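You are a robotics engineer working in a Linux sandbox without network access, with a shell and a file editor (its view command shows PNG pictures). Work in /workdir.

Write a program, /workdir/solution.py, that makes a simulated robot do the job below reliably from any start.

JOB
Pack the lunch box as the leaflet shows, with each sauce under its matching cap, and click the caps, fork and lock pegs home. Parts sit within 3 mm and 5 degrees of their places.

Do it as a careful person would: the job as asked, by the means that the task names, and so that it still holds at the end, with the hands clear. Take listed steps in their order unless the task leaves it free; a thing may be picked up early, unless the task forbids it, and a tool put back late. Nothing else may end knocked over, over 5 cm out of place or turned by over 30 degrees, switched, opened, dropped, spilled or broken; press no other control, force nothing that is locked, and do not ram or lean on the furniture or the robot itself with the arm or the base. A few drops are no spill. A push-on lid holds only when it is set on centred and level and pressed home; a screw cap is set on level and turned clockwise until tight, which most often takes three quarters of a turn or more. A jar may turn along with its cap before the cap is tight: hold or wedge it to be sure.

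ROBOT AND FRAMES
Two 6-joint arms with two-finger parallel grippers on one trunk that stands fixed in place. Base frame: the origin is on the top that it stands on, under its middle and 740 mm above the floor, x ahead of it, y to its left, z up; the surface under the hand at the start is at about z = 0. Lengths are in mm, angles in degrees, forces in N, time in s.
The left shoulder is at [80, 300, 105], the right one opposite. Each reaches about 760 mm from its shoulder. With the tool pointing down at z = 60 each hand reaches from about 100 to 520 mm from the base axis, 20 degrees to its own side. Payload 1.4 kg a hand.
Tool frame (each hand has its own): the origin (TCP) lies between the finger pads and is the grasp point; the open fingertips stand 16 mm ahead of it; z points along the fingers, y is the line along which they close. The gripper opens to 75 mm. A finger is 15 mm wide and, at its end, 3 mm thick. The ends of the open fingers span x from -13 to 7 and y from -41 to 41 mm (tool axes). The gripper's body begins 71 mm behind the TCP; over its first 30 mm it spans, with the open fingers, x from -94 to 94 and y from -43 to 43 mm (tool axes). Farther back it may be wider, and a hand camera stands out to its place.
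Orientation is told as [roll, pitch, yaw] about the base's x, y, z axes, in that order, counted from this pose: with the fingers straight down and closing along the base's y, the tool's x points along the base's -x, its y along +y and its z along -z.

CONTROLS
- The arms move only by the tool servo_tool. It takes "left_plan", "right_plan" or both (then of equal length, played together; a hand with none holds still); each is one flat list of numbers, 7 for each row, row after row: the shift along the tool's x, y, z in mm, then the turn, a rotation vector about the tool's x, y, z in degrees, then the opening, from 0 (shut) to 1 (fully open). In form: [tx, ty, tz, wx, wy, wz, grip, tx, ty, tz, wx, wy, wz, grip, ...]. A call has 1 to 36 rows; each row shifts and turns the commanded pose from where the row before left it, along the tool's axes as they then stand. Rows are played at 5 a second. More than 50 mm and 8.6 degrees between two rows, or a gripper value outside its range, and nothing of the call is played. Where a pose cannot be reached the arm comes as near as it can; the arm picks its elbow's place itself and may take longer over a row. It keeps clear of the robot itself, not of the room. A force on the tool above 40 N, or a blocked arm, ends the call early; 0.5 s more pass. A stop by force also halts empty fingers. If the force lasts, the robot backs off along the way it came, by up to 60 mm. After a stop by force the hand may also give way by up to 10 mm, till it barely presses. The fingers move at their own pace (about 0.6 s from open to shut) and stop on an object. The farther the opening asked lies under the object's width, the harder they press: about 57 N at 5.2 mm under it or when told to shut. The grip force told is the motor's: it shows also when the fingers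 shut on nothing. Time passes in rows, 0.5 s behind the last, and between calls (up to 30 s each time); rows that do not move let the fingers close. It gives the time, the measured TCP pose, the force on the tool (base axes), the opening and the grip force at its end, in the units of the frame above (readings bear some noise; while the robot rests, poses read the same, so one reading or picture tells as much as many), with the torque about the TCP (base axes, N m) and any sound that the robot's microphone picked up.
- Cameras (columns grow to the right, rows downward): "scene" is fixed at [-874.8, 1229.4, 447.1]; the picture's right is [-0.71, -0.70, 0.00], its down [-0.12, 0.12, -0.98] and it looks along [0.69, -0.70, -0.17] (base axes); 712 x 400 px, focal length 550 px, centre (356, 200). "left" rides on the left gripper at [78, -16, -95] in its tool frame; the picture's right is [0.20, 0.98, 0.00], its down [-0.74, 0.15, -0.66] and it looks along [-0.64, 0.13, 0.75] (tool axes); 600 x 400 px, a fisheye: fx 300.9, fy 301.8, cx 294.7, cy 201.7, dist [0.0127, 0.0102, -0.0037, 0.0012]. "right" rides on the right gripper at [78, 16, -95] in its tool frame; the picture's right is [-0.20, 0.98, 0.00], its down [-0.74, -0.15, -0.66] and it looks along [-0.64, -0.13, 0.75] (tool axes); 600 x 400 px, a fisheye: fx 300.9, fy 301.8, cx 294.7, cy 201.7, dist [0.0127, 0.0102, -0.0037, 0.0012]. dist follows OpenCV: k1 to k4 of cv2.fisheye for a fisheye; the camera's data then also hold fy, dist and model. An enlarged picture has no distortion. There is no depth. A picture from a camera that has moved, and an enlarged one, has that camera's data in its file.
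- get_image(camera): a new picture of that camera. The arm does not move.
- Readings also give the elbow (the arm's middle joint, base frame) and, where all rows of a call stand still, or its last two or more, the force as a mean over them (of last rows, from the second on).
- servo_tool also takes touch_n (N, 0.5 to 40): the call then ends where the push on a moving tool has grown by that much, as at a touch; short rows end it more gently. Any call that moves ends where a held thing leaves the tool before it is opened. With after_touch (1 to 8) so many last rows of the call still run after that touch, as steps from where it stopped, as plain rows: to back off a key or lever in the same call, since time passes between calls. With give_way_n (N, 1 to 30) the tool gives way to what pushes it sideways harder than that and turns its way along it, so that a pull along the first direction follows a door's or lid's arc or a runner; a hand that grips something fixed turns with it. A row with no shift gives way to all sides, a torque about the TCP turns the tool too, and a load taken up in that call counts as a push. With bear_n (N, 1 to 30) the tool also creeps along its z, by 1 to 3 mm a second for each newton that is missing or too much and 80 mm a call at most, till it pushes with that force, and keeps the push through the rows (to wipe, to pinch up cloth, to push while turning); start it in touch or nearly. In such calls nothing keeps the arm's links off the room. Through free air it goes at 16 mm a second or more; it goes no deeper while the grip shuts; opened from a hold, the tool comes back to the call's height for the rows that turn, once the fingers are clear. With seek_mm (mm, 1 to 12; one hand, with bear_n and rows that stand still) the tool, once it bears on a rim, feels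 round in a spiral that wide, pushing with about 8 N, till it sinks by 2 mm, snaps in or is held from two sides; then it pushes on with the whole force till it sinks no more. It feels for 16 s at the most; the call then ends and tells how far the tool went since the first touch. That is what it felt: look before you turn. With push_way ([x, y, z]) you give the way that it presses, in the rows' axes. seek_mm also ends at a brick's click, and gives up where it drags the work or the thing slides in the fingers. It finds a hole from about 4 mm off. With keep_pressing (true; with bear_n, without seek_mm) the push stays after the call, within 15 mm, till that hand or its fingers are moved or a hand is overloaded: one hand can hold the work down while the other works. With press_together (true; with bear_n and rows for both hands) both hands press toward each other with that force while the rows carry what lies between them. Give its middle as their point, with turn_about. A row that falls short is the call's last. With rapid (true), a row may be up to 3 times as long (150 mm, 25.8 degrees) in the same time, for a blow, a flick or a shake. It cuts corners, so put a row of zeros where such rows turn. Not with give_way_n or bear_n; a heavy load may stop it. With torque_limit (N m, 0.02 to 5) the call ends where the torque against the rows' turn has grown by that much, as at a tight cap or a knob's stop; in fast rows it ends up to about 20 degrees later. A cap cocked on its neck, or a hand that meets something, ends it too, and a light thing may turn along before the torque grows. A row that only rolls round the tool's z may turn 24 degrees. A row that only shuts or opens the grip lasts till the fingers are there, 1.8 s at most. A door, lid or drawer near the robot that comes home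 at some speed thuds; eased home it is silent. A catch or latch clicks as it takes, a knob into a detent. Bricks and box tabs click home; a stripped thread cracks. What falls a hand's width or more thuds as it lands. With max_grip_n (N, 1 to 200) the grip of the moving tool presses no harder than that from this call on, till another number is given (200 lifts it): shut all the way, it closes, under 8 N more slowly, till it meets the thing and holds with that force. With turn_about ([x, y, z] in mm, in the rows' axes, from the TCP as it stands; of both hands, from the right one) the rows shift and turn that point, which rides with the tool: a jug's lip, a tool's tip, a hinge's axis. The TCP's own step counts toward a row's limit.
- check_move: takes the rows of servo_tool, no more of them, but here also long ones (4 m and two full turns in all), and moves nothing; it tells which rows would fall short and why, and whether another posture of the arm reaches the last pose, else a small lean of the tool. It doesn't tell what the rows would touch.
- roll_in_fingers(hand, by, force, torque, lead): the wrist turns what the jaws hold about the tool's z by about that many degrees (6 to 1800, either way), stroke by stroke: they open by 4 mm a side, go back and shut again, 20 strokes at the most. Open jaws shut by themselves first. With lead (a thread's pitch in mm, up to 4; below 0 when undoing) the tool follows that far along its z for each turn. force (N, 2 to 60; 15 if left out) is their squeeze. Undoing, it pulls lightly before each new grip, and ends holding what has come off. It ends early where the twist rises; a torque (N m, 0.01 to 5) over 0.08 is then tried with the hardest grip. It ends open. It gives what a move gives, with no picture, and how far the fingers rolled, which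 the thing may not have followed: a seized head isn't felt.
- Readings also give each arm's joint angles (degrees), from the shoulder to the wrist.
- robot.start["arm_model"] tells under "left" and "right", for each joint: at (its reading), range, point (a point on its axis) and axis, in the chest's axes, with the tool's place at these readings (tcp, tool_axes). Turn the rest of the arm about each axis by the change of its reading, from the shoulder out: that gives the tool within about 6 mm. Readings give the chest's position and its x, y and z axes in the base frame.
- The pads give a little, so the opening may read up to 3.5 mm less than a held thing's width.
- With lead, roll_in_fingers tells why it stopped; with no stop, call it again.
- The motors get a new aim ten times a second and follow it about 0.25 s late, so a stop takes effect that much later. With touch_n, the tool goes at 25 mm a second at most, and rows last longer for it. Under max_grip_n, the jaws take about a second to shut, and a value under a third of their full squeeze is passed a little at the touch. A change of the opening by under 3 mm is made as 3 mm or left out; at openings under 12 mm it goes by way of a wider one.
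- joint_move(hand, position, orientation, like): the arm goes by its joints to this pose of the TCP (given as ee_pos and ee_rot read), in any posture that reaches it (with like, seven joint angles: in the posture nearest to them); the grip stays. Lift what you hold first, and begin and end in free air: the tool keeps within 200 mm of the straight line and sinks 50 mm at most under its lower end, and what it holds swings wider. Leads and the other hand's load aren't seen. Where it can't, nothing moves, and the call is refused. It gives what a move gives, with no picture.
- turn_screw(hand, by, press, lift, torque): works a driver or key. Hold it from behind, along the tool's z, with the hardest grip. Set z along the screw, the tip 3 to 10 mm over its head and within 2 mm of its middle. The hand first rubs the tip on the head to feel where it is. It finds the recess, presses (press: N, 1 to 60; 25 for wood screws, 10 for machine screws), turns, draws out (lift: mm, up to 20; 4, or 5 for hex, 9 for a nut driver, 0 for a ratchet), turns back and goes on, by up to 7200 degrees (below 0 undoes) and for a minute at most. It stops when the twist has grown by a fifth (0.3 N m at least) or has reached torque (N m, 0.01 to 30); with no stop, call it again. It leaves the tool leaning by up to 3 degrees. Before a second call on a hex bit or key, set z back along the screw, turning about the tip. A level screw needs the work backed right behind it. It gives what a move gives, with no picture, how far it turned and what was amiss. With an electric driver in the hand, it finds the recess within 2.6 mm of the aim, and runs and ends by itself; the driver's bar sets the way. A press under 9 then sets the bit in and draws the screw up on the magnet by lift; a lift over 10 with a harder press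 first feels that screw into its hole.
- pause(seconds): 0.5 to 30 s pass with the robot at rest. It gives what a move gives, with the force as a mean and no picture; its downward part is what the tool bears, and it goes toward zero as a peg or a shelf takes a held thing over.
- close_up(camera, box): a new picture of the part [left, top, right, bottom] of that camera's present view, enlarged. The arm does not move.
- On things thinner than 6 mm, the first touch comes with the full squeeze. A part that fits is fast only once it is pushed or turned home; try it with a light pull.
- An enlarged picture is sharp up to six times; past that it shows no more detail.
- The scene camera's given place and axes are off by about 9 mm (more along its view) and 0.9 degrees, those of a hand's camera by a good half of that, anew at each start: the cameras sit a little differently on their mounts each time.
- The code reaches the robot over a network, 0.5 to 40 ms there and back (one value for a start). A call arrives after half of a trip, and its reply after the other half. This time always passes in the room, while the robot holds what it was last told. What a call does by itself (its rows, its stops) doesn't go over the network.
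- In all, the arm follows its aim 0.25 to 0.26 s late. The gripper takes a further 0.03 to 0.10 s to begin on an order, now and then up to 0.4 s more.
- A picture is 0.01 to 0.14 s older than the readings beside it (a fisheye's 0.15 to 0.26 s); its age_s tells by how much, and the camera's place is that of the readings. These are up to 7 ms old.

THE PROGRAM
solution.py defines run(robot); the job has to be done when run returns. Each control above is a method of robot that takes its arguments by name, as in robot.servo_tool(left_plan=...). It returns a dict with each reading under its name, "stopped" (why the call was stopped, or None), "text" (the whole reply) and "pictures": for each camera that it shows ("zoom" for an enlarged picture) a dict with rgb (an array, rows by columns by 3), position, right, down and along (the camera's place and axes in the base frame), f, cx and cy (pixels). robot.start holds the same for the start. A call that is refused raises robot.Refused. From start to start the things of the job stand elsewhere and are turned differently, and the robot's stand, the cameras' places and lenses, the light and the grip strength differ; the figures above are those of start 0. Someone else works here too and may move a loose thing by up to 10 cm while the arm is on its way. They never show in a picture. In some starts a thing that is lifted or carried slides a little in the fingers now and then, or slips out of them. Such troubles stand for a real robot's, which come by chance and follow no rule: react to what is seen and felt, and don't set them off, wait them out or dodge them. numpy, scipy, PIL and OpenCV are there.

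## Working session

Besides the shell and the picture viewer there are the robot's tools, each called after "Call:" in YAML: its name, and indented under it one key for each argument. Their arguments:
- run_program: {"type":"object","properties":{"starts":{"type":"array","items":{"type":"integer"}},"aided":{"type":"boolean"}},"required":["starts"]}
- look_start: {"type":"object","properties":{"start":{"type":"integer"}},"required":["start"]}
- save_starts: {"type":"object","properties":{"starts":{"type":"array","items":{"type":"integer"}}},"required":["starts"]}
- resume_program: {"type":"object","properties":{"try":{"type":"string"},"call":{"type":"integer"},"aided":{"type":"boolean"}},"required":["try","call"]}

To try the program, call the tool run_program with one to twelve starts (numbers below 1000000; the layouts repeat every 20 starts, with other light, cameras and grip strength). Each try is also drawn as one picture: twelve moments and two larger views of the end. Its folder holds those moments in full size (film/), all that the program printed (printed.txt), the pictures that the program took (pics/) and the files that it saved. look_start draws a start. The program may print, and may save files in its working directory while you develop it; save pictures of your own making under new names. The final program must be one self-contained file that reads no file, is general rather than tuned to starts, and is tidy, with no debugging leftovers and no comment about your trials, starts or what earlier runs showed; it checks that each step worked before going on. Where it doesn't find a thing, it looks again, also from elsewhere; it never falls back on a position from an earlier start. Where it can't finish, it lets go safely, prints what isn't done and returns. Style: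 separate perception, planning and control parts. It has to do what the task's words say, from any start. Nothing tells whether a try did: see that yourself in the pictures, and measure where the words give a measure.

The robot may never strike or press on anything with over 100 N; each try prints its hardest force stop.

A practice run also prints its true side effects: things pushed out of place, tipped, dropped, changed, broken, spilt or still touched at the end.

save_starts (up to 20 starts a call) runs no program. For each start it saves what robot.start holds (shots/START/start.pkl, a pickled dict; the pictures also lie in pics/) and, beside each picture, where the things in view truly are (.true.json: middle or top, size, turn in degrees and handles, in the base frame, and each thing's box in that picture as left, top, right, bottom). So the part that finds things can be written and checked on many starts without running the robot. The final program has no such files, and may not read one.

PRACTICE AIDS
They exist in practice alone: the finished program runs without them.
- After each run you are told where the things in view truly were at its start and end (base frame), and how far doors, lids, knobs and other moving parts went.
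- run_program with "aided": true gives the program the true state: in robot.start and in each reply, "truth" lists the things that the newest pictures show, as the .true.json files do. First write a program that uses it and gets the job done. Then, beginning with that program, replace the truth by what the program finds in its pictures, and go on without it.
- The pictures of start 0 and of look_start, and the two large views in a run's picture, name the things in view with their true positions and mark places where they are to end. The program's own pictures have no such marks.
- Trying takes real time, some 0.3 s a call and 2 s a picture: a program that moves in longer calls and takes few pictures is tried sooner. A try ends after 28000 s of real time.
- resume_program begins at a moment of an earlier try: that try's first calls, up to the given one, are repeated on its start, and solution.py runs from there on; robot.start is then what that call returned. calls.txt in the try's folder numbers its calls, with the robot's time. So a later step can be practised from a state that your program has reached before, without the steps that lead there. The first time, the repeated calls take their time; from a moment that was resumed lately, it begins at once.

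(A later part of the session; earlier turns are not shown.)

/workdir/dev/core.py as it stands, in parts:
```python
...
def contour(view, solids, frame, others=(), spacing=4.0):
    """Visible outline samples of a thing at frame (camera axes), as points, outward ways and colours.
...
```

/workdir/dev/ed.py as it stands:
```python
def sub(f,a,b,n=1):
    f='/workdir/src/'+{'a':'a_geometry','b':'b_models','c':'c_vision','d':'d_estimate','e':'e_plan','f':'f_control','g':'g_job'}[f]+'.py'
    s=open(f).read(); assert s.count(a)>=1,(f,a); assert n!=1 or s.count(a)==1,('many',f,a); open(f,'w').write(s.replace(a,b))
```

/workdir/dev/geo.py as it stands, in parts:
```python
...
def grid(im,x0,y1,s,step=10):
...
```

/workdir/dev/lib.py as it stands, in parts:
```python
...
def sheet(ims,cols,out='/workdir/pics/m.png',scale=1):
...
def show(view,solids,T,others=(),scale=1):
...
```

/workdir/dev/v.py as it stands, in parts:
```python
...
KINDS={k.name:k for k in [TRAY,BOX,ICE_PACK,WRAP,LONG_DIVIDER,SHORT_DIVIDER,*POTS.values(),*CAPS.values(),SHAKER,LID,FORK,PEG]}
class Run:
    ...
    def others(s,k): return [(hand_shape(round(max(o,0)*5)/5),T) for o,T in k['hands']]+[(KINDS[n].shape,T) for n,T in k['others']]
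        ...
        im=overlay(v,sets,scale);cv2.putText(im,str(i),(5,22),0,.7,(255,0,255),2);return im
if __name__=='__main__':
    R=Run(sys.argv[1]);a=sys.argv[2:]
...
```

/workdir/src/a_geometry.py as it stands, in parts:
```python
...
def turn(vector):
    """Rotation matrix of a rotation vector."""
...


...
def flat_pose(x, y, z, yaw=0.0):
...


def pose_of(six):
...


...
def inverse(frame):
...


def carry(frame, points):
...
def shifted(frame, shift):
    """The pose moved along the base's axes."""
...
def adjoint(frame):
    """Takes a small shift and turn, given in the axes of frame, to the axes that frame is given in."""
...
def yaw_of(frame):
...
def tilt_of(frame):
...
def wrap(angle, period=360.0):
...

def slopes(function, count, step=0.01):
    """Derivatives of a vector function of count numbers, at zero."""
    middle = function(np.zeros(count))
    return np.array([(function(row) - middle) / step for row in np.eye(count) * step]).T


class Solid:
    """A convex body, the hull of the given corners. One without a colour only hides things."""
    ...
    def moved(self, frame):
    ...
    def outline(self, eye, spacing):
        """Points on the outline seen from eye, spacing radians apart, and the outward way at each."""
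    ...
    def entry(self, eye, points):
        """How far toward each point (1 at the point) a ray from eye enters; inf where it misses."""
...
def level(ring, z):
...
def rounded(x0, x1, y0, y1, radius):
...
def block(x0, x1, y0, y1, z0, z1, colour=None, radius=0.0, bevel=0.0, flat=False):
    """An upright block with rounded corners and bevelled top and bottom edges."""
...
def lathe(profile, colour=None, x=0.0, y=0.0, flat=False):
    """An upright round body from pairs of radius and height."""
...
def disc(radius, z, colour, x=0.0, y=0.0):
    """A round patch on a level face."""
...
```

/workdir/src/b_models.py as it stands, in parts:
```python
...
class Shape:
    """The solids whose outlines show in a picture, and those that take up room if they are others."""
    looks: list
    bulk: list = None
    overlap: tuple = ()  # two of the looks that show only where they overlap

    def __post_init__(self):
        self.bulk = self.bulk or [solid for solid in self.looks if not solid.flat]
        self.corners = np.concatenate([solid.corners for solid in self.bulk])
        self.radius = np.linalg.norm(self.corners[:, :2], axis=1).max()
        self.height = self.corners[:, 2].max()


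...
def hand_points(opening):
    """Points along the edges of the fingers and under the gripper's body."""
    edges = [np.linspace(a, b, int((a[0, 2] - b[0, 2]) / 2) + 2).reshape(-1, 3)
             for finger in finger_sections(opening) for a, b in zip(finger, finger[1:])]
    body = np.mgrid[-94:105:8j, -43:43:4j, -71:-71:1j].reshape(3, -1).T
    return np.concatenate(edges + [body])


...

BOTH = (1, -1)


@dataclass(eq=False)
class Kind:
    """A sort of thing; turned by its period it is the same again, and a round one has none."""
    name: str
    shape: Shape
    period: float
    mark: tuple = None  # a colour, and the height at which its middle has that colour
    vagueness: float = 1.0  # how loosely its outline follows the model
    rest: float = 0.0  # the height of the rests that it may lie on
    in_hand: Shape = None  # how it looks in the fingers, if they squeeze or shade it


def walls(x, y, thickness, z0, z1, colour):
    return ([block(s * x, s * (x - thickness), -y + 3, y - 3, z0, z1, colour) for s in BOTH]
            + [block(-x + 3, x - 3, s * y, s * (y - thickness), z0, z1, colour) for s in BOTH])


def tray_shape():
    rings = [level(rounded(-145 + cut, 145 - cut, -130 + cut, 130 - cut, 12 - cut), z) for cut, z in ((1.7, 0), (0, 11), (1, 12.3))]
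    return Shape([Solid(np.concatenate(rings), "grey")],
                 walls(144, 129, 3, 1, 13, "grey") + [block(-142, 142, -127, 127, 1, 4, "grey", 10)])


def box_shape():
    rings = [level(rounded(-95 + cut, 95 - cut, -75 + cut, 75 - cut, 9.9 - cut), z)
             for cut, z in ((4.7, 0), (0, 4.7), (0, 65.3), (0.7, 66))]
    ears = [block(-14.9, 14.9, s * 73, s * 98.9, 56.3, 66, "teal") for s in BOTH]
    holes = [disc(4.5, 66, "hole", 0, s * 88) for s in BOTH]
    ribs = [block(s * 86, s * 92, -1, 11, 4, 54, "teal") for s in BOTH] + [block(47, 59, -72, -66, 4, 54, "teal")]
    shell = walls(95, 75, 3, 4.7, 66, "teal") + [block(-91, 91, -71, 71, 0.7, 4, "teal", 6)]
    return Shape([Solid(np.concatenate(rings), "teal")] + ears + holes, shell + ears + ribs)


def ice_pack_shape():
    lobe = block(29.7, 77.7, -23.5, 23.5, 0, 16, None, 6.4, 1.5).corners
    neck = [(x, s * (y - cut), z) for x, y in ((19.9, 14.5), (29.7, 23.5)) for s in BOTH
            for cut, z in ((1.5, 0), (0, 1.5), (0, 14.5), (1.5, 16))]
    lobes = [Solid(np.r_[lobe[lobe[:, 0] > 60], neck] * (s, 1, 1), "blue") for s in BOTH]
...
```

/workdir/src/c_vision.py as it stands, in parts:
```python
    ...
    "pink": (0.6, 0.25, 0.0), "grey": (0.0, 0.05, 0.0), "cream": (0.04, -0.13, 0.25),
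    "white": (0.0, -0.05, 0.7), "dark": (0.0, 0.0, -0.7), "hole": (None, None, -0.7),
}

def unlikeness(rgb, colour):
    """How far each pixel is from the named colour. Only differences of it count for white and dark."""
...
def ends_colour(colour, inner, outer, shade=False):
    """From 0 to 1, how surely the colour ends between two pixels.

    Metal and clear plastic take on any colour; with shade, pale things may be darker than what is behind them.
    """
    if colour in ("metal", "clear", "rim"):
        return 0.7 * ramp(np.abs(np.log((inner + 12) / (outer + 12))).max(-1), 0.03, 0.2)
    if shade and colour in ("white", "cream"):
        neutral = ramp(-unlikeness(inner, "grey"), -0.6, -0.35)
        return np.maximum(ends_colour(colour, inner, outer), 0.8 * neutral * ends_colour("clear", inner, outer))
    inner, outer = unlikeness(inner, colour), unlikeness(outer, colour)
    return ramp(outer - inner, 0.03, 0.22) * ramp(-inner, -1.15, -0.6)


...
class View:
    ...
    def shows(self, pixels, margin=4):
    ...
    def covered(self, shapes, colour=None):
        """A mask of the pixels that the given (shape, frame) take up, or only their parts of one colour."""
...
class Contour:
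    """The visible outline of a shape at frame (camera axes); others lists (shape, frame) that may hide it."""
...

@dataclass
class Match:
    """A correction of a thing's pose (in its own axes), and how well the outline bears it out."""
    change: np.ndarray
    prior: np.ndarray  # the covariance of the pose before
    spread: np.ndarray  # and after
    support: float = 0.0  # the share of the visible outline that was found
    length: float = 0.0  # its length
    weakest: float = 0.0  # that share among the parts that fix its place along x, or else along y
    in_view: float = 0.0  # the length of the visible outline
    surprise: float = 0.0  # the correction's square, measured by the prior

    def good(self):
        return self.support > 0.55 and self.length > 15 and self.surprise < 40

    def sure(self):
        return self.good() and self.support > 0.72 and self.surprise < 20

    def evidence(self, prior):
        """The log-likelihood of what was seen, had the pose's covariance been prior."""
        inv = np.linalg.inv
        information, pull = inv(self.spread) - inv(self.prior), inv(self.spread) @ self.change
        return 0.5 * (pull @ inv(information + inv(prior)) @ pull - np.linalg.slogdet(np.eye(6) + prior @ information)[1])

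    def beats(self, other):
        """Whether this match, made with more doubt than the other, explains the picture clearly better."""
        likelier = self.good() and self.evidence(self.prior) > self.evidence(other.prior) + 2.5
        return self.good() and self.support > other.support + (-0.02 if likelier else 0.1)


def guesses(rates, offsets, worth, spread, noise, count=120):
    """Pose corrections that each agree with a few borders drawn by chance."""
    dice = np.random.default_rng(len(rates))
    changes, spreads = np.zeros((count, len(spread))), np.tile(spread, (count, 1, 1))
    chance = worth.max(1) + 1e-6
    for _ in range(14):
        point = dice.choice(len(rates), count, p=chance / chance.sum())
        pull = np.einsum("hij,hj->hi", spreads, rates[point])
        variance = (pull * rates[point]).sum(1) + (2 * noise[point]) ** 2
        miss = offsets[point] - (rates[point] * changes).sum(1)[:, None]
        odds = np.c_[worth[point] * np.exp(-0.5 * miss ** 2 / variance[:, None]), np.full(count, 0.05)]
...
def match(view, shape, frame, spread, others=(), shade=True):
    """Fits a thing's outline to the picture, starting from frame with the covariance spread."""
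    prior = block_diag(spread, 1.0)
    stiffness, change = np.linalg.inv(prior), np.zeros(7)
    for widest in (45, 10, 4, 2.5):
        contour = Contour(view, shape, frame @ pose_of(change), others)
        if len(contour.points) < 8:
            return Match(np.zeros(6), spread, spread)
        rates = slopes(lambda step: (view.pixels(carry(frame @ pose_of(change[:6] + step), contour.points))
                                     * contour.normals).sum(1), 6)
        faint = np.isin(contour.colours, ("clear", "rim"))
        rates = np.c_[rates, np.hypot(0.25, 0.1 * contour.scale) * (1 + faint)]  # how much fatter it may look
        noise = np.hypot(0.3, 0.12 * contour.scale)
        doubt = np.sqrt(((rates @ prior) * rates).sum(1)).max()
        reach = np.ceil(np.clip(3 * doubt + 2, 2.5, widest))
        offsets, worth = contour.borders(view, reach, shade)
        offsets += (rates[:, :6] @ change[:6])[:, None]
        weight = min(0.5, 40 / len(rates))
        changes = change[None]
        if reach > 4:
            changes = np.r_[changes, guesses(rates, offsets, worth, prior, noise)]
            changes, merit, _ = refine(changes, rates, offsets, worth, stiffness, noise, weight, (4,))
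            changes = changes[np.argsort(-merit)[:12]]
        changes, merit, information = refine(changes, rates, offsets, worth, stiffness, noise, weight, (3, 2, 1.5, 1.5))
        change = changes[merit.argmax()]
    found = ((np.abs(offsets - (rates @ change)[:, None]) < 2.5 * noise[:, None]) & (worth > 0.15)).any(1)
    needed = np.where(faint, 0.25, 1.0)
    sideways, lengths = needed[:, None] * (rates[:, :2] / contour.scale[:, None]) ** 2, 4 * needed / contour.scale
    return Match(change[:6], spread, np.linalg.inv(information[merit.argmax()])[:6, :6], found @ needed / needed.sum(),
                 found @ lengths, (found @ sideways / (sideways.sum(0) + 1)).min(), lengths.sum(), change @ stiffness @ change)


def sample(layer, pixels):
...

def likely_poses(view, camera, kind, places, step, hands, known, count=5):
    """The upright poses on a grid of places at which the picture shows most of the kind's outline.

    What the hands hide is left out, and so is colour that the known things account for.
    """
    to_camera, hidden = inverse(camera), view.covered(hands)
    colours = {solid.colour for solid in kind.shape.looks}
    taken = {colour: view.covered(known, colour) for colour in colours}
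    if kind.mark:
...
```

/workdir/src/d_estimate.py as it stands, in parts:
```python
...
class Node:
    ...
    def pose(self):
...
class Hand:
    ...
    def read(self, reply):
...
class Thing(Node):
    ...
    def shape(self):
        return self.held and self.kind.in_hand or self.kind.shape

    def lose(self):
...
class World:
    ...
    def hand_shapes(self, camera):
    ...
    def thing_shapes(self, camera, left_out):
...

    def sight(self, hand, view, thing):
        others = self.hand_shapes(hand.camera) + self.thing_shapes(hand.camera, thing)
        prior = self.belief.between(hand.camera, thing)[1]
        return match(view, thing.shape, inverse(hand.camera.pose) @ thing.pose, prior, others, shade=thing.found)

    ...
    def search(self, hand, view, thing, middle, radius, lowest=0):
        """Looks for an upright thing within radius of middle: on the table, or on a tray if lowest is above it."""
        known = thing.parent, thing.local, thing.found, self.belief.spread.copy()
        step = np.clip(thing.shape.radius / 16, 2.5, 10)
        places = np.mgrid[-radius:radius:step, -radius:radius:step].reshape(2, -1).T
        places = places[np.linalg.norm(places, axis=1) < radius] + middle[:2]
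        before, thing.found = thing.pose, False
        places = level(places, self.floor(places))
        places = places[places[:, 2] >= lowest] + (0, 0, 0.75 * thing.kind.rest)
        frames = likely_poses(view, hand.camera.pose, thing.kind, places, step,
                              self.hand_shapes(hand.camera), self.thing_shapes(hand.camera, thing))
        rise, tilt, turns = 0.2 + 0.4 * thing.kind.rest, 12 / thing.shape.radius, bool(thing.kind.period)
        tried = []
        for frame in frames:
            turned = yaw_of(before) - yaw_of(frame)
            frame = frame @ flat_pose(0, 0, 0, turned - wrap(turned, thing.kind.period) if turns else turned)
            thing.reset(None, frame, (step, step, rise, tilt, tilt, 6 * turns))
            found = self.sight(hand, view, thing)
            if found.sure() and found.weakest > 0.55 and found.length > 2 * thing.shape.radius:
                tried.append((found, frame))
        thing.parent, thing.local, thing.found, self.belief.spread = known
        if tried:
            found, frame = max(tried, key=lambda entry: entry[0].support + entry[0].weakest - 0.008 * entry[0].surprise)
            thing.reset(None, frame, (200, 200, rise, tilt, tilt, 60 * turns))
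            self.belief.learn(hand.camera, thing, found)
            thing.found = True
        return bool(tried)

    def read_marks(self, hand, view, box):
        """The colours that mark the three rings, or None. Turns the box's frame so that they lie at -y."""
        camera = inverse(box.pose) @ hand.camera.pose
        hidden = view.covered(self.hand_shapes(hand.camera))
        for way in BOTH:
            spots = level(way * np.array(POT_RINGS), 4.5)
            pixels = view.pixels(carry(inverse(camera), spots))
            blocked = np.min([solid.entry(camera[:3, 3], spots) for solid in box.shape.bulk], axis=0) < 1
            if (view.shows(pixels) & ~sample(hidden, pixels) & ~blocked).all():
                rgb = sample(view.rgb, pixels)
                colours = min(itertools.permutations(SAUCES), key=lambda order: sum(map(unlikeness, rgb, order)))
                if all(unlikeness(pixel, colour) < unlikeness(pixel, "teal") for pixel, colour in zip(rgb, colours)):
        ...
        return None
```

```bash
cd /workdir/dev && cp -r ../src /workdir/src_v1 && python3 - <<'E'
from ed import sub
# models
sub('b','''    body = np.mgrid[-94:105:8j, -43:43:4j, -71:-71:1j].reshape(3, -1).T
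    return np.concatenate(edges + [body])''','''    body = np.mgrid[-94:10:6j, -43:43:4j, -71:-71:1j].reshape(3, -1).T
    camera = [(x, y, z) for x, z in ((68, -101), (86, -87), (100, -104)) for y in np.linspace(-33, 33, 5)]
    return np.concatenate(edges + [body, camera])''')
sub('b','''    """Points along the edges of the fingers and under the gripper's body."""''','''    """Points along the edges of the fingers, and under the gripper's body and its camera."""''')
sub('b','''    overlap: tuple = ()  # two of the looks that show only where they overlap
''','''    overlap: tuple = ()  # two of the looks that show only where they overlap
    mark: tuple = None  # a colour, and the height at which the middle shows that colour
''')
s=open('/workdir/src/b_models.py').read()
i=s.index('BOTH = (1, -1)')
s=s[:i]+'''BOTH = (1, -1)
# How things may come to lie after a fall: turns about their x, then about their y.
ROLLS = [(0, pitch) for pitch in range(0, 181, 30)]
TOPPLES = [(roll, 0) for roll in (0, 30, 60, 92)] + [(60, 20), (60, -20), (92, 20), (92, -20)]
STAYS_FLAT = [(0, 0), (0, 22), (0, -22), (25, 0), (-25, 0)]


@dataclass(eq=False)
class Kind:
    """A sort of thing; turned by its period it is the same again, and a round one has none."""
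    name: str
    shape: Shape
    period: float
    lies: list = None
    toppled: Shape = None  # how it looks from the side or from below
    in_hand: Shape = None  # how it looks in the fingers, if they squeeze or shade it
    holder: Shape = None  # what it stands in or lies on at first
    vagueness: float = 1.0  # how loosely its outline follows the model
    rest: float = 0.0  # how far its holder raises it

    def shape_at(self, frame):
        return self.toppled if self.toppled and tilt_of(frame) > 40 else self.shape


def walls(x, y, thickness, z0, z1, colour):
    return ([block(s * x, s * (x - thickness), -y + 3, y - 3, z0, z1, colour) for s in BOTH]
            + [block(-x + 3, x - 3, s * y, s * (y - thickness), z0, z1, colour) for s in BOTH])


def tray_kind():
    rings = [level(rounded(-145 + cut, 145 - cut, -130 + cut, 130 - cut, 12 - cut), z)
             for cut, z in ((1.7, 0), (0, 11), (1, 12.3))]
    bulk = walls(144, 129, 3, 1, 13, "grey") + [block(-142, 142, -127, 127, 1, 4, "grey", 10)]
    return Kind("tray", Shape([Solid(np.concatenate(rings), "grey")], bulk), 180, vagueness=8)


def box_kind():
    rings = [level(rounded(-95 + cut, 95 - cut, -75 + cut, 75 - cut, 9.9 - cut), z)
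             for cut, z in ((4.7, 0), (0, 4.7), (0, 65.3), (0.7, 66))]
    ears = [block(-14.9, 14.9, s * 73, s * 98.9, 56.3, 66, "teal") for s in BOTH]
    holes = [disc(4.5, 66, "hole", 0, s * 88) for s in BOTH]
    ribs = [block(s * 86, s * 92, -1, 11, 4, 54, "teal") for s in BOTH] + [block(47, 59, -72, -66, 4, 54, "teal")]
    shell = walls(95, 75, 3, 4.7, 66, "teal") + [block(-91, 91, -71, 71, 0.7, 4, "teal", 6)]
    looks = [Solid(np.concatenate(rings), "teal")] + ears + holes
    return Kind("lunch box", Shape(looks, shell + ears + ribs, mark=("teal", 30)), 180)


def ice_pack_kind():
    lobe = block(29.7, 77.7, -23.5, 23.5, 0, 16, None, 6.4, 1.5).corners
    neck = [(x, s * (y - cut), z) for x, y in ((19.9, 14.5), (29.7, 23.5)) for s in BOTH
            for cut, z in ((1.5, 0), (0, 1.5), (0, 14.5), (1.5, 16))]
    lobes = [Solid(np.r_[lobe[lobe[:, 0] > 60], neck] * (s, 1, 1), "blue") for s in BOTH]
    shape = Shape(lobes + [block(-23, 23, -14.5, 14.5, 0, 16, "blue", 0, 1.5)], mark=("blue", 12))
    return Kind("ice pack", shape, 180, STAYS_FLAT)


def wrap_kind():
    def shape(width):
        ring = [(width / 2 * np.cos(angle), 16 * np.sin(angle)) for angle in np.arange(20) * np.pi / 10]
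        pieces = [("red", [(-6, 1), (6, 1)])] + [("white", [(6 * s, 1), (36 * s, 1)]) for s in BOTH]
        pieces += [("green", [(36 * s, 0.97), (60 * s, 0.97), (67.7 * s, 0.78)]) for s in BOTH]
        return Shape([Solid([(x, size * y, 16 + size * z) for x, size in profile for y, z in ring], colour)
                      for colour, profile in pieces], mark=("red", 28))
    return Kind("wrap", shape(37), 180, STAYS_FLAT[:2] + [(0, 45)], in_hand=shape(32), vagueness=4)


def divider_kind(name, length):
    plate, handle = (-length / 2, length / 2, -2.05, 2.05), (-14.7, 14.7, -5.8, 5.8)
    body = [block(*plate, 0, 50.7, "cream"), block(*handle, 36, 50.5, "cream")]
    tops = [block(*plate, 50.7, 50.75, "glare"), block(*handle, 50.5, 50.55, "glare")]
    face = [block(-14.7, 14.7, s * 5.8, s * 5.85, 36, 50.5, "rim", flat=True) for s in BOTH]
    holder = Shape([block(s * (length / 2 - 26), s * (length / 2 - 4), -9, 9, 0, 12) for s in BOTH])
    return Kind(name, Shape(body + tops, mark=("cream", 45)), 180, TOPPLES,
                Shape(body + face, mark=("cream", 25)), Shape(body), holder)


def pot_kind(colour, sauce, through_wall):
    body = lathe([(16.3, 0), (18.1, 1.8), (17.9, 44)], "clear")
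    if colour == "white":  # the wall does not change this colour
        shape = Shape([disc(17.1, 38.5, colour), disc(17.6, 44, "rim"), body], mark=(colour, 38.5))
    else:
        shape = Shape([disc(17.1, 38.5, colour), disc(17.4, 44, colour), body], overlap=(0, 1), mark=(colour, 38.5))
    toppled = Shape([lathe([(16.6, 2.5), (16.6, 38.5)], "sauce"), body], mark=(through_wall, 22))
    return Kind(f"{sauce} pot", shape, 0, ROLLS, toppled)


def cap_kind(colour):
    profile = [(20.45, 0), (20.45, 11), (19.5, 12)]
    looks = lathe(profile[colour == "white":], colour)  # in the shade, a white side is as grey as the tray
    toppled = Shape([lathe(profile, colour), disc(18.3, 0, "hole")], mark=(colour, 6))
    return Kind(f"{colour} cap", Shape([looks], [lathe(profile)], mark=(colour, 10)), 0, ROLLS, toppled)


def shaker_kind():
    body, top = [(10.45, 0), (10.45, 33.8)], [(10.45, 33.8), (10.45, 45.7), (7.8, 49)]
    looks = [lathe([(10.5, 12), (10.5, 34)], "pink"), lathe(top, "metal"), disc(8, 49, "metal")]
    bulk = [lathe(body, "pink"), lathe(top)]
    return Kind("shaker", Shape(looks, bulk, mark=("pink", 20)), 0, ROLLS, Shape(bulk[:1] + looks[1:], bulk, mark=("pink", 20)),
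                holder=Shape([lathe([(15, 0), (15, 12)])]), vagueness=2)


def lid_kind():
    ears = [block(-14.8, 14.8, s * 73, s * 98.9, 9.2, 10.8, "white") for s in BOTH]
    fittings = [block(-31.7, 31.7, -3.3, 11.1, 10.8, 31, "teal", 3, 2.5), block(-18, 18, -51.6, -32.5, 10.8, 19.2, "teal")]
    looks = [block(-95, 95, -75, 75, 9.2, 10.8, "white", 10, 0.6)] + ears + fittings
    holes = [disc(5, 10.8, "hole", 0, s * 88) for s in BOTH]
    shape = Shape(looks + holes, looks + [block(-91, 91, -71, 71, 0, 9.2, None, 7)], mark=("teal", 25))
    return Kind("lid", shape, 360, STAYS_FLAT)


def closed_box_kind():
    lid = [[solid.moved(LID_SEAT) for solid in solids] for solids in (LID.shape.looks, LID.shape.bulk)]
    body = [solid for solid in BOX.shape.looks if not solid.flat]
    return Kind("closed box", Shape(body + lid[0], body + lid[1], mark=("teal", 85)), 360)


def fork_kind():
    def plate(*corners):
        return Solid([(x, y, z) for x, y in corners for z in (3, 3.7)], "green")
    head = plate(*[(x, s * y) for x, y in ((21, 6.1), (32.2, 11.9), (44, 11.9)) for s in BOTH])
    tines = [plate((43, s * 11.9), (43, s * 5.9), (64, s * 10.2), (64, s * 8)) for s in BOTH]
    middle = plate((43, 3), (43, -3), (64, 1), (64, -1))
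    shape = Shape([block(-63.8, 21.5, -5.7, 5.7, 0, 10.8, "green", 1.3, 1.3), head, middle] + tines, mark=("green", 8))
    return Kind("fork", shape, 360, STAYS_FLAT, holder=Shape([block(-55, 25, -12, 12, -7, 0)]), rest=7)


def peg_kind():
    head = lathe([(7.85, 13.3), (8.85, 14.3), (8.85, 27.1), (6.4, 30)], "orange")
    whole = [head, lathe([(4.3, 0), (4.3, 13.3)], "orange")]
    return Kind("lock peg", Shape([head], whole, mark=("orange", 23)), 0, ROLLS, Shape(whole, mark=("orange", 21)),
                holder=Shape([lathe([(8, 0), (8, 13)])]))


POT_RINGS = [(-68, -36), (-22, -36), (24, -36)]
LID_SEAT = flat_pose(0, 0, 60)
TRAY, BOX, LID, ICE_PACK, WRAP = tray_kind(), box_kind(), lid_kind(), ice_pack_kind(), wrap_kind()
CLOSED_BOX, SHAKER, FORK, PEG = closed_box_kind(), shaker_kind(), fork_kind(), peg_kind()
LONG_DIVIDER, SHORT_DIVIDER = divider_kind("long divider", 182), divider_kind("short divider", 73)
POTS = {"red": pot_kind("red", "ketchup", "mauve"), "yellow": pot_kind("yellow", "mustard", "tan"),
        "white": pot_kind("white", "mayo", "cream")}
CAPS = {colour: cap_kind(colour) for colour in POTS}
'''
open('/workdir/src/b_models.py','w').write(s)
# vision
sub('c','''    "white": (0.0, -0.05, 0.7), "dark": (0.0, 0.0, -0.7), "hole": (None, None, -0.7),
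}''','''    "mauve": (0.28, 0.0, 0.0), "tan": (0.12, -0.35, 0.0), "white": (0.0, -0.05, 0.7),
    "glare": (0.0, -0.05, 0.7), "dark": (0.0, 0.0, -0.7), "hole": (None, None, -0.7),
}
ANY_COLOUR = ("metal", "clear", "rim", "sauce")
FAINT = ("clear", "rim", "glare")  # outlines that often do not show''')
sub('c','if colour in ("metal", "clear", "rim"):','if colour in ANY_COLOUR:')
sub('c','if shade and colour in ("white", "cream"):','if shade and colour in ("white", "cream", "glare"):')
sub('c','''        faint = np.isin(contour.colours, ("clear", "rim"))
        rates = np.c_[rates, np.hypot(0.25, 0.1 * contour.scale) * (1 + faint)]  # how much fatter it may look''',
'''        blurred = np.isin(contour.colours, ("clear", "rim"))
        rates = np.c_[rates, np.hypot(0.25, 0.1 * contour.scale) * (1 + blurred)]  # how much fatter it may look''')
sub('c','needed = np.where(faint, 0.25, 1.0)','needed = np.where(np.isin(contour.colours, FAINT), 0.25, 1.0)')
s=open('/workdir/src/c_vision.py').read()
i=s.index('def likely_poses')
s=s[:i]+'''@dataclass
class Shot:
    """A picture, its camera's pose, and the hands and the other things as (shape, pose in the camera's axes)."""
    view: View
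    camera: np.ndarray
    hands: list
    known: list


def resting(shape, axes):
    """The pose with these axes at which the shape's mark is over the origin and its lowest point level with it."""
    frame = pose(axes=axes) @ pose((0, 0, -(shape.mark or (0, 0))[1]))
    return shifted(frame, (0, 0, -carry(frame, shape.corners)[:, 2].min()))


def likely_poses(shot, kind, places, step, axes=np.eye(3), count=5):
    """The poses on a grid of places, at any yaw of these axes, at which the picture shows most of the kind's outline.

    What the hands hide is left out, and so is colour that the known things account for. Gives (score, pose) pairs.
    """
    view, to_camera, shape = shot.view, inverse(shot.camera), kind.shape_at(axes)
    hidden, rest = view.covered(shot.hands), resting(shape, axes)
    colours = {solid.colour for solid in shape.looks}
    taken = {colour: view.covered(shot.known, colour) for colour in colours}
    if shape.mark:
        colour, height = shape.mark
        alike = (unlikeness(view.rgb, colour) < 0.75) & ~view.covered(shot.known, colour)
        pixels = view.pixels(carry(to_camera, places + carry(rest, (0, 0, height))))
        places = places[view.shows(pixels) & (sample(cv2.dilate(alike.astype(np.uint8), np.ones((3, 3), np.uint8)), pixels) > 0)]
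    period = kind.period if abs(axes[2, 2]) > 0.99 else 360
    turn_step = min(20, np.degrees(1.6 * step / shape.radius))
    tiles = np.unique(places[:, :2] // (30 * step), axis=0, return_inverse=True)[1].ravel()
    scored = []
    for tile, yaw in itertools.product(set(tiles), np.linspace(0, period, int(period / turn_step) + 1, endpoint=False)):
        spots = places[tiles == tile]
        frame = to_camera @ flat_pose(*spots.mean(0), yaw) @ rest
        whole = Contour(view, shape, frame, spacing=max(3, shape.radius / 10, 0.3 * step ** 2), clipped=False)
        if len(whole.points) < 8:
            continue
        pixels = view.pixels(carry(frame, whole.points) + ((spots - spots.mean(0)) @ shot.camera[:3, :3])[:, None])
        across = whole.normals * np.maximum(0.8 * step * whole.scale, 2)[:, None]
        visible = view.shows(pixels) & ~sample(hidden, pixels)
        worth = np.zeros(visible.shape)
        for colour in colours:
            mine = whole.colours == colour
            inner, outer = pixels[:, mine] - across[mine], pixels[:, mine] + across[mine]
            worth[:, mine] = ends_colour(colour, sample(view.rgb, inner), sample(view.rgb, outer))
            worth[:, mine] *= ~sample(taken[colour], inner)
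        scores = (worth * visible).sum(1) / (0.75 * visible.sum(1) + 0.25 * visible.shape[1])
        scored += [(scores[i], spots[i], yaw) for i in np.argsort(-scores)[:10] if scores[i] > 0.25]
    best = []
    for score, spot, yaw in sorted(scored, key=lambda entry: -entry[0]):
        if len(best) < count and all(np.linalg.norm(spot - other) > 3 * step
                                     or abs(wrap(yaw - turned, period or 360)) > 3 * turn_step for _, other, turned in best):
            best.append((score, spot, yaw))
    return [(score, flat_pose(*spot, yaw) @ rest) for score, spot, yaw in best]
'''
open('/workdir/src/c_vision.py','w').write(s)
E
sed -i 's/itertools.permutations(SAUCES)/itertools.permutations(POTS)/' ../src/d_estimate.py; grep -n "SAUCES\|\.mark\b" ../src/*.py | cut -c1-140
```

```text
../src/c_vision.py:267:    frame = pose(axes=axes) @ pose((0, 0, -(shape.mark or (0, 0))[1]))
../src/c_vision.py:280:    if shape.mark:
../src/c_vision.py:281:        colour, height = shape.mark
```

```bash
cd /workdir/dev && python3 - <<'E'
from ed import sub
sub('c','spacing=max(3, shape.radius / 10, 0.3 * step ** 2)','spacing=max(3, shape.radius / 10)')
open('/workdir/src/c_vision.py','a').write('''

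def fit_shots(kind, frame, spread, shots):
    """Fits a pose to several pictures in turn. Gives its merit, the pose, its covariance and the good matches."""
    shape, merit, matches = kind.shape_at(frame), 0.0, []
    for shot in shots:
        found = match(shot.view, shape, inverse(shot.camera) @ frame, spread + np.diag(SHOT_DOUBT) ** 2, shot.hands + shot.known)
        merit += 3 * found.length - 2 * found.in_view - found.surprise
        if found.good():
            frame, spread = frame @ pose_of(found.change), found.spread
            matches.append(found)
        elif not matches:
            break
    return merit, frame, spread, matches
''')
sub('c','''FAINT = ("clear", "rim", "glare")  # outlines that often do not show''','''FAINT = ("clear", "rim", "glare")  # outlines that often do not show
SHOT_DOUBT = (0.8, 0.8, 0.8, 0.3, 0.3, 0.3)  # how far pictures from different places disagree''')
sub('d','''        return self.held and self.kind.in_hand or self.kind.shape
''','''        return self.held and self.kind.in_hand or self.kind.shape_at(self.pose)
''')
sub('d','''    def sight(self, hand, view, thing):''','''    def shot(self, hand, view, thing):
        return Shot(view, hand.camera.pose, self.hand_shapes(hand.camera), self.thing_shapes(hand.camera, thing))

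    def sight(self, hand, view, thing):''')
sub('d','''        places = np.mgrid[-radius:radius:step, -radius:radius:step].reshape(2, -1).T
        places = places[np.linalg.norm(places, axis=1) < radius] + middle[:2]
        before, thing.found = thing.pose, False
''','''        places = grid(middle, radius, step)
        before, thing.found = thing.pose, False
''')
sub('d','''        frames = likely_poses(view, hand.camera.pose, thing.kind, places, step,
                              self.hand_shapes(hand.camera), self.thing_shapes(hand.camera, thing))
''','')
sub('d','''        for frame in frames:
            turned''','''        for _, frame in likely_poses(self.shot(hand, view, thing), thing.kind, places, step):
            turned''')
sub('d','''    def read_marks(self''','''    def locate(self, thing, shots, middle, radius):
        """The best fit to these pictures (see fit_shots) of a thing that may lie anyhow, on anything; or None."""
        kind, step = thing.kind, np.clip(thing.shape.radius / 14, 3, 6)
        places = grid(middle, radius, step)
        top = np.zeros(len(places))
        for other in self.others(thing):
            near = outside(other.shape, other.pose, places) < kind.shape.radius
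            top[near] = np.maximum(top[near], carry(other.pose, other.shape.corners)[:, 2].max())
        places = np.concatenate([level(places[top >= height - 12], height) for height in (2, 18, 36, 54, 72)])
        guessed = [guess for roll, pitch in kind.lies
                   for guess in likely_poses(shots[0], kind, places, step, turn((0, pitch, 0)) @ turn((roll, 0, 0)), 3)]
        fits = []
        for _, frame in sorted(guessed, key=lambda guess: -guess[0])[:14]:
            doubt = adjoint(inverse(frame) @ pose(carry(frame, (0, 0, kind.shape.height / 2)))) * (4, 4, 9, 12, 12, 8)
            fits.append(fit_shots(kind, frame, doubt @ doubt.T, shots))
        twins = [other.pose[:3, 3] for other in self.others(thing) if other.kind is kind]
        fits = [fit for fit in fits if fit[3] and all(np.linalg.norm(fit[1][:3, 3] - twin) > 15 for twin in twins)]
        return max(fits, key=lambda fit: fit[0], default=None)

    def read_marks(self''')
sub('a','''def slopes(function''','''def grid(middle, radius, step):
    """Places (x, y) within radius of middle."""
    places = np.mgrid[-radius:radius:step, -radius:radius:step].reshape(2, -1).T
    return places[np.linalg.norm(places, axis=1) < radius] + middle[:2]


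def outside(shape, frame, places):
    """How far each place (x, y) lies outside the rectangle that a shape takes up on the table."""
    axes = turn((0, 0, yaw_of(frame)))[:2, :2]
    corners, places = carry(frame, shape.corners)[:, :2] @ axes, places @ axes
    return np.linalg.norm(np.maximum(corners.min(0) - places, places - corners.max(0)).clip(0), axis=-1)


def slopes(function''')
E
cat > loc.py <<'E'
"""loc.py run names...: offline general search on the drop experiment"""
from v import *
import types
def load(path):
    class Load(pickle.Unpickler):
        def persistent_load(self,p):
            return {'class':lambda n:globals()[n],'kind':lambda n:KINDS[n],'shape':lambda n:KINDS[n].shape,'robot':lambda n:None,'reply':lambda n:None}[p[0]](p[1])
    return Load(open(path,'rb')).load()
if __name__=='__main__':
    R=Run(sys.argv[1]);sel=sys.argv[2:];S=[(i,a[1],k) for i,a,k in R.N if a[0]=='shot'];ims=[]
    for g in range(0,len(S),3):
        grp=S[g:g+3];name=grp[0][1]
        if sel and not any(s in name for s in sel): continue
        shots=[]
        for i,_,k in grp:
            P=load(f'{R.dir}/shot{i}.pkl');w=P.world;th=[t for t in w.things if t.name==name and not t.found][-1]
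            shots.append(w.shot(w.hands[k['hand']],R.view(i,k['gains']),th))
        tr=min(grp[-1][2]['truth'],key=lambda t:np.linalg.norm(np.array(t['centre'][:2])-th.pose[:2,3]))
        t0=time.time();f=w.locate(th,shots[:1],th.pose[:3,3],140);t1=time.time()
        def txt(f): return 'none' if f is None else f"m {f[0]:.0f} {[round(m.support,2) for m in f[3]]} d {(carry(f[1],(0,0,th.kind.shape.height/2))-tr['centre']).round()} tilt {tilt_of(f[1]):.0f}/{tr['tilt']}".replace('np.float64','')
        print(name,f'{t1-t0:.1f}s',txt(f),end=' || ')
        if f: f=w.locate(th,shots[::-1],carry(f[1],(0,0,th.kind.shape.height/2)),25)
        print(f'{time.time()-t1:.1f}s',txt(f),flush=True)
        if f:
            for s in shots[1:]:
                T=inverse(s.camera)@f[1];sh=th.kind.shape_at(f[1]);im=show(s.view,sh,T,s.hands+s.known,2)
                c=(2*s.view.pixels(carry(T,(0,0,sh.height/2)))).astype(int)+600;h=120 if sh.radius<45 else 260
                ims.append(cv2.resize(np.pad(im,((600,600),(600,600),(0,0)))[c[1]-h:c[1]+h,c[0]-h:c[0]+h],(240,240),interpolation=cv2.INTER_AREA))
    sheet(ims,6)
E
OMP_NUM_THREADS=1 python3 loc.py 024_start2
```

```text
lock peg 4.4s m 50 [(0.9)] d [ 5. -1.  2.] tilt 58/0 || 1.5s m 138 [(0.91), (0.95), (0.94)] d [-1.  2.  0.] tilt 2/0
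lock peg 5.7s m 59 [(1.0)] d [ 1. -0.  7.] tilt 61/1 || 1.4s m 118 [(0.96), (0.91), (0.92)] d [-1.  2. -1.] tilt 1/1
shaker 11.8s m 141 [(1.0)] d [-0.  3. -1.] tilt 92/90 || 1.7s m 364 [(0.95), (0.86), (0.98)] d [-0.  2. -1.] tilt 89/90
ketchup pot 38.9s m -54 [(0.61)] d [-23. 191.  46.] tilt 90/90 || 2.6s m -213 [(0.63)] d [  3. 205.  44.] tilt 59/90
mustard pot 50.1s m 6 [(0.72)] d [-1.  4.  5.] tilt 10/0 || 4.6s m 74 [(0.88), (0.75), (0.56)] d [-0.  3.  1.] tilt 1/0
mayo pot 43.5s m 45 [(0.78)] d [-10.   2.  14.] tilt 94/90 || 3.8s m -298 [(0.66)] d [-3.  6.  2.] tilt 89/90
short divider 153.5s m 218 [(0.96)] d [-3.  3.  4.] tilt 69/68 || 9.6s m 637 [(0.91), (0.98), (0.95)] d [-3.  3.  4.] tilt 69/68
long divider 62.3s m 329 [(0.9)] d [-0.  1. -1.] tilt 93/94 || 4.2s m 820 [(0.88), (0.89), (0.92)] d [-1.  2.  0.] tilt 93/94
wrap 1.2s m 336 [(0.92)] d [0. 2. 1.] tilt 23/40 || 1.8s m 877 [(0.92), (0.86), (0.88)] d [0. 3. 1.] tilt 23/40
ice pack 21.2s m 160 [(0.85)] d [-1.  2. -1.] tilt 8/9 || 4.4s m 648 [(0.89), (0.97), (0.82)] d [-1.  3. -1.] tilt 8/9
red cap 2.4s m 65 [(1.0)] d [ 1.  4. -3.] tilt 5/180 || 3.5s m 176 [(0.87), (1.0), (1.0)] d [1. 1. 0.] tilt 17/180
yellow cap 2.5s m 111 [(1.0)] d [-0.  3. -1.] tilt 24/26 || 1.9s m 315 [(1.0), (1.0), (1.0)] d [-1.  3. -1.] tilt 24/26
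white cap 14.7s m 126 [(1.0)] d [-2.  2.  3.] tilt 1/180 || 2.1s m 356 [(0.98), (0.98), (1.0)] d [-1.  2.  1.] tilt 1/180
fork 37.5s m 68 [(0.76)] d [-7. -4. 11.] tilt 31/180 || 4.3s m 31 [(0.83), (0.58), (0.63)] d [-2.  1.  2.] tilt 15/180
```

```bash
cd /workdir/dev && cat > loc2.py <<'E'
"""loc2.py run name tiltguess: fit from the true pose, show overlays"""
from loc import *
R=Run(sys.argv[1]);S=[(i,a[1],k) for i,a,k in R.N if a[0]=='shot'];ims=[]
for g in range(0,len(S),3):
    grp=S[g:g+3];name=grp[0][1]
    if not any(s in name for s in sys.argv[2:]): continue
    shots=[]
    for i,_,k in grp:
        P=load(f'{R.dir}/shot{i}.pkl');w=P.world;th=[t for t in w.things if t.name==name and not t.found][-1]
        shots.append(w.shot(w.hands[k['hand']],R.view(i,k['gains']),th))
    tr=min(grp[-1][2]['truth'],key=lambda t:np.linalg.norm(np.array(t['centre'][:2])-th.pose[:2,3]))
    h=th.kind.shape.height/2;fits=[]
    for yaw in (range(0,360,20) if th.kind.period==0 and tr['tilt']<170 else [tr['yaw']]):
        F=pose(np.array(tr['centre'])+(-1,2,0),turn((0,0,yaw))@turn((0,tr['tilt'],0) if th.kind.period==0 else (tr['tilt'],0,0)))@pose((0,0,-h))
        D=adjoint(pose((0,0,h)))*(2,2,2,6,6,6);fits.append((fit_shots(th.kind,F,D@D.T,shots[::-1]),yaw))
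    fits.sort(key=lambda f:-f[0][0]*(len(f[0][3])>0)+1000*(len(f[0][3])==0))
    for f,y in fits[:4]: print(name,y,f"{f[0]:.0f}",[round(float(m.support),2) for m in f[3]],(carry(f[1],(0,0,h))-tr['centre']).round(),f[1][:3,2])
    f=fits[0][0]
    for s in shots:
        T=inverse(s.camera)@f[1];sh=th.kind.shape_at(f[1]);im=show(s.view,sh,T,s.hands+s.known,4)
        c=(4*s.view.pixels(carry(T,(0,0,sh.height/2)))).astype(int)+600;hh=210 if sh.radius<45 else 420
        ims.append(cv2.resize(np.pad(im,((600,600),(600,600),(0,0)))[c[1]-hh:c[1]+hh,c[0]-hh:c[0]+hh],(400,400),interpolation=cv2.INTER_AREA))
sheet(ims,3)
E
OMP_NUM_THREADS=1 python3 loc2.py 024_start2 ketchup mayo "red cap" "white cap"
```

```text
ketchup pot 260 52 [0.73, 0.68, 0.69] [-0.  2. -0.] [ 0.01 -1.   -0.  ]
ketchup pot 280 41 [0.76, 0.66, 0.67] [-1.  2. -0.] [ 0.01 -1.    0.  ]
ketchup pot 300 23 [0.63, 0.78, 0.73] [-1.  3.  0.] [ 0.03 -1.   -0.  ]
ketchup pot 80 -154 [0.66, 0.56] [-0.  1. -1.] [-0.    1.   -0.04]
mayo pot 320 -255 [0.58] [-1.  4.  3.] [ 0.88 -0.46 -0.05]
mayo pot 140 -275 [0.68] [-3.  6.  1.] [-0.89  0.45  0.02]
mayo pot 240 -382 [0.63] [-5.  4. -5.] [-0.44 -0.89  0.14]
mayo pot 0 -134 [] [-1.  2.  0.] [1. 0. 0.]
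red cap 117.0 171 [0.85, 0.7, 0.82] [-1.  2. -1.] [ 0.04  0.02 -1.  ]
white cap -22.0 47 [0.77, 0.79] [-1.  3. -1.] [-0.04  0.04 -1.  ]
```

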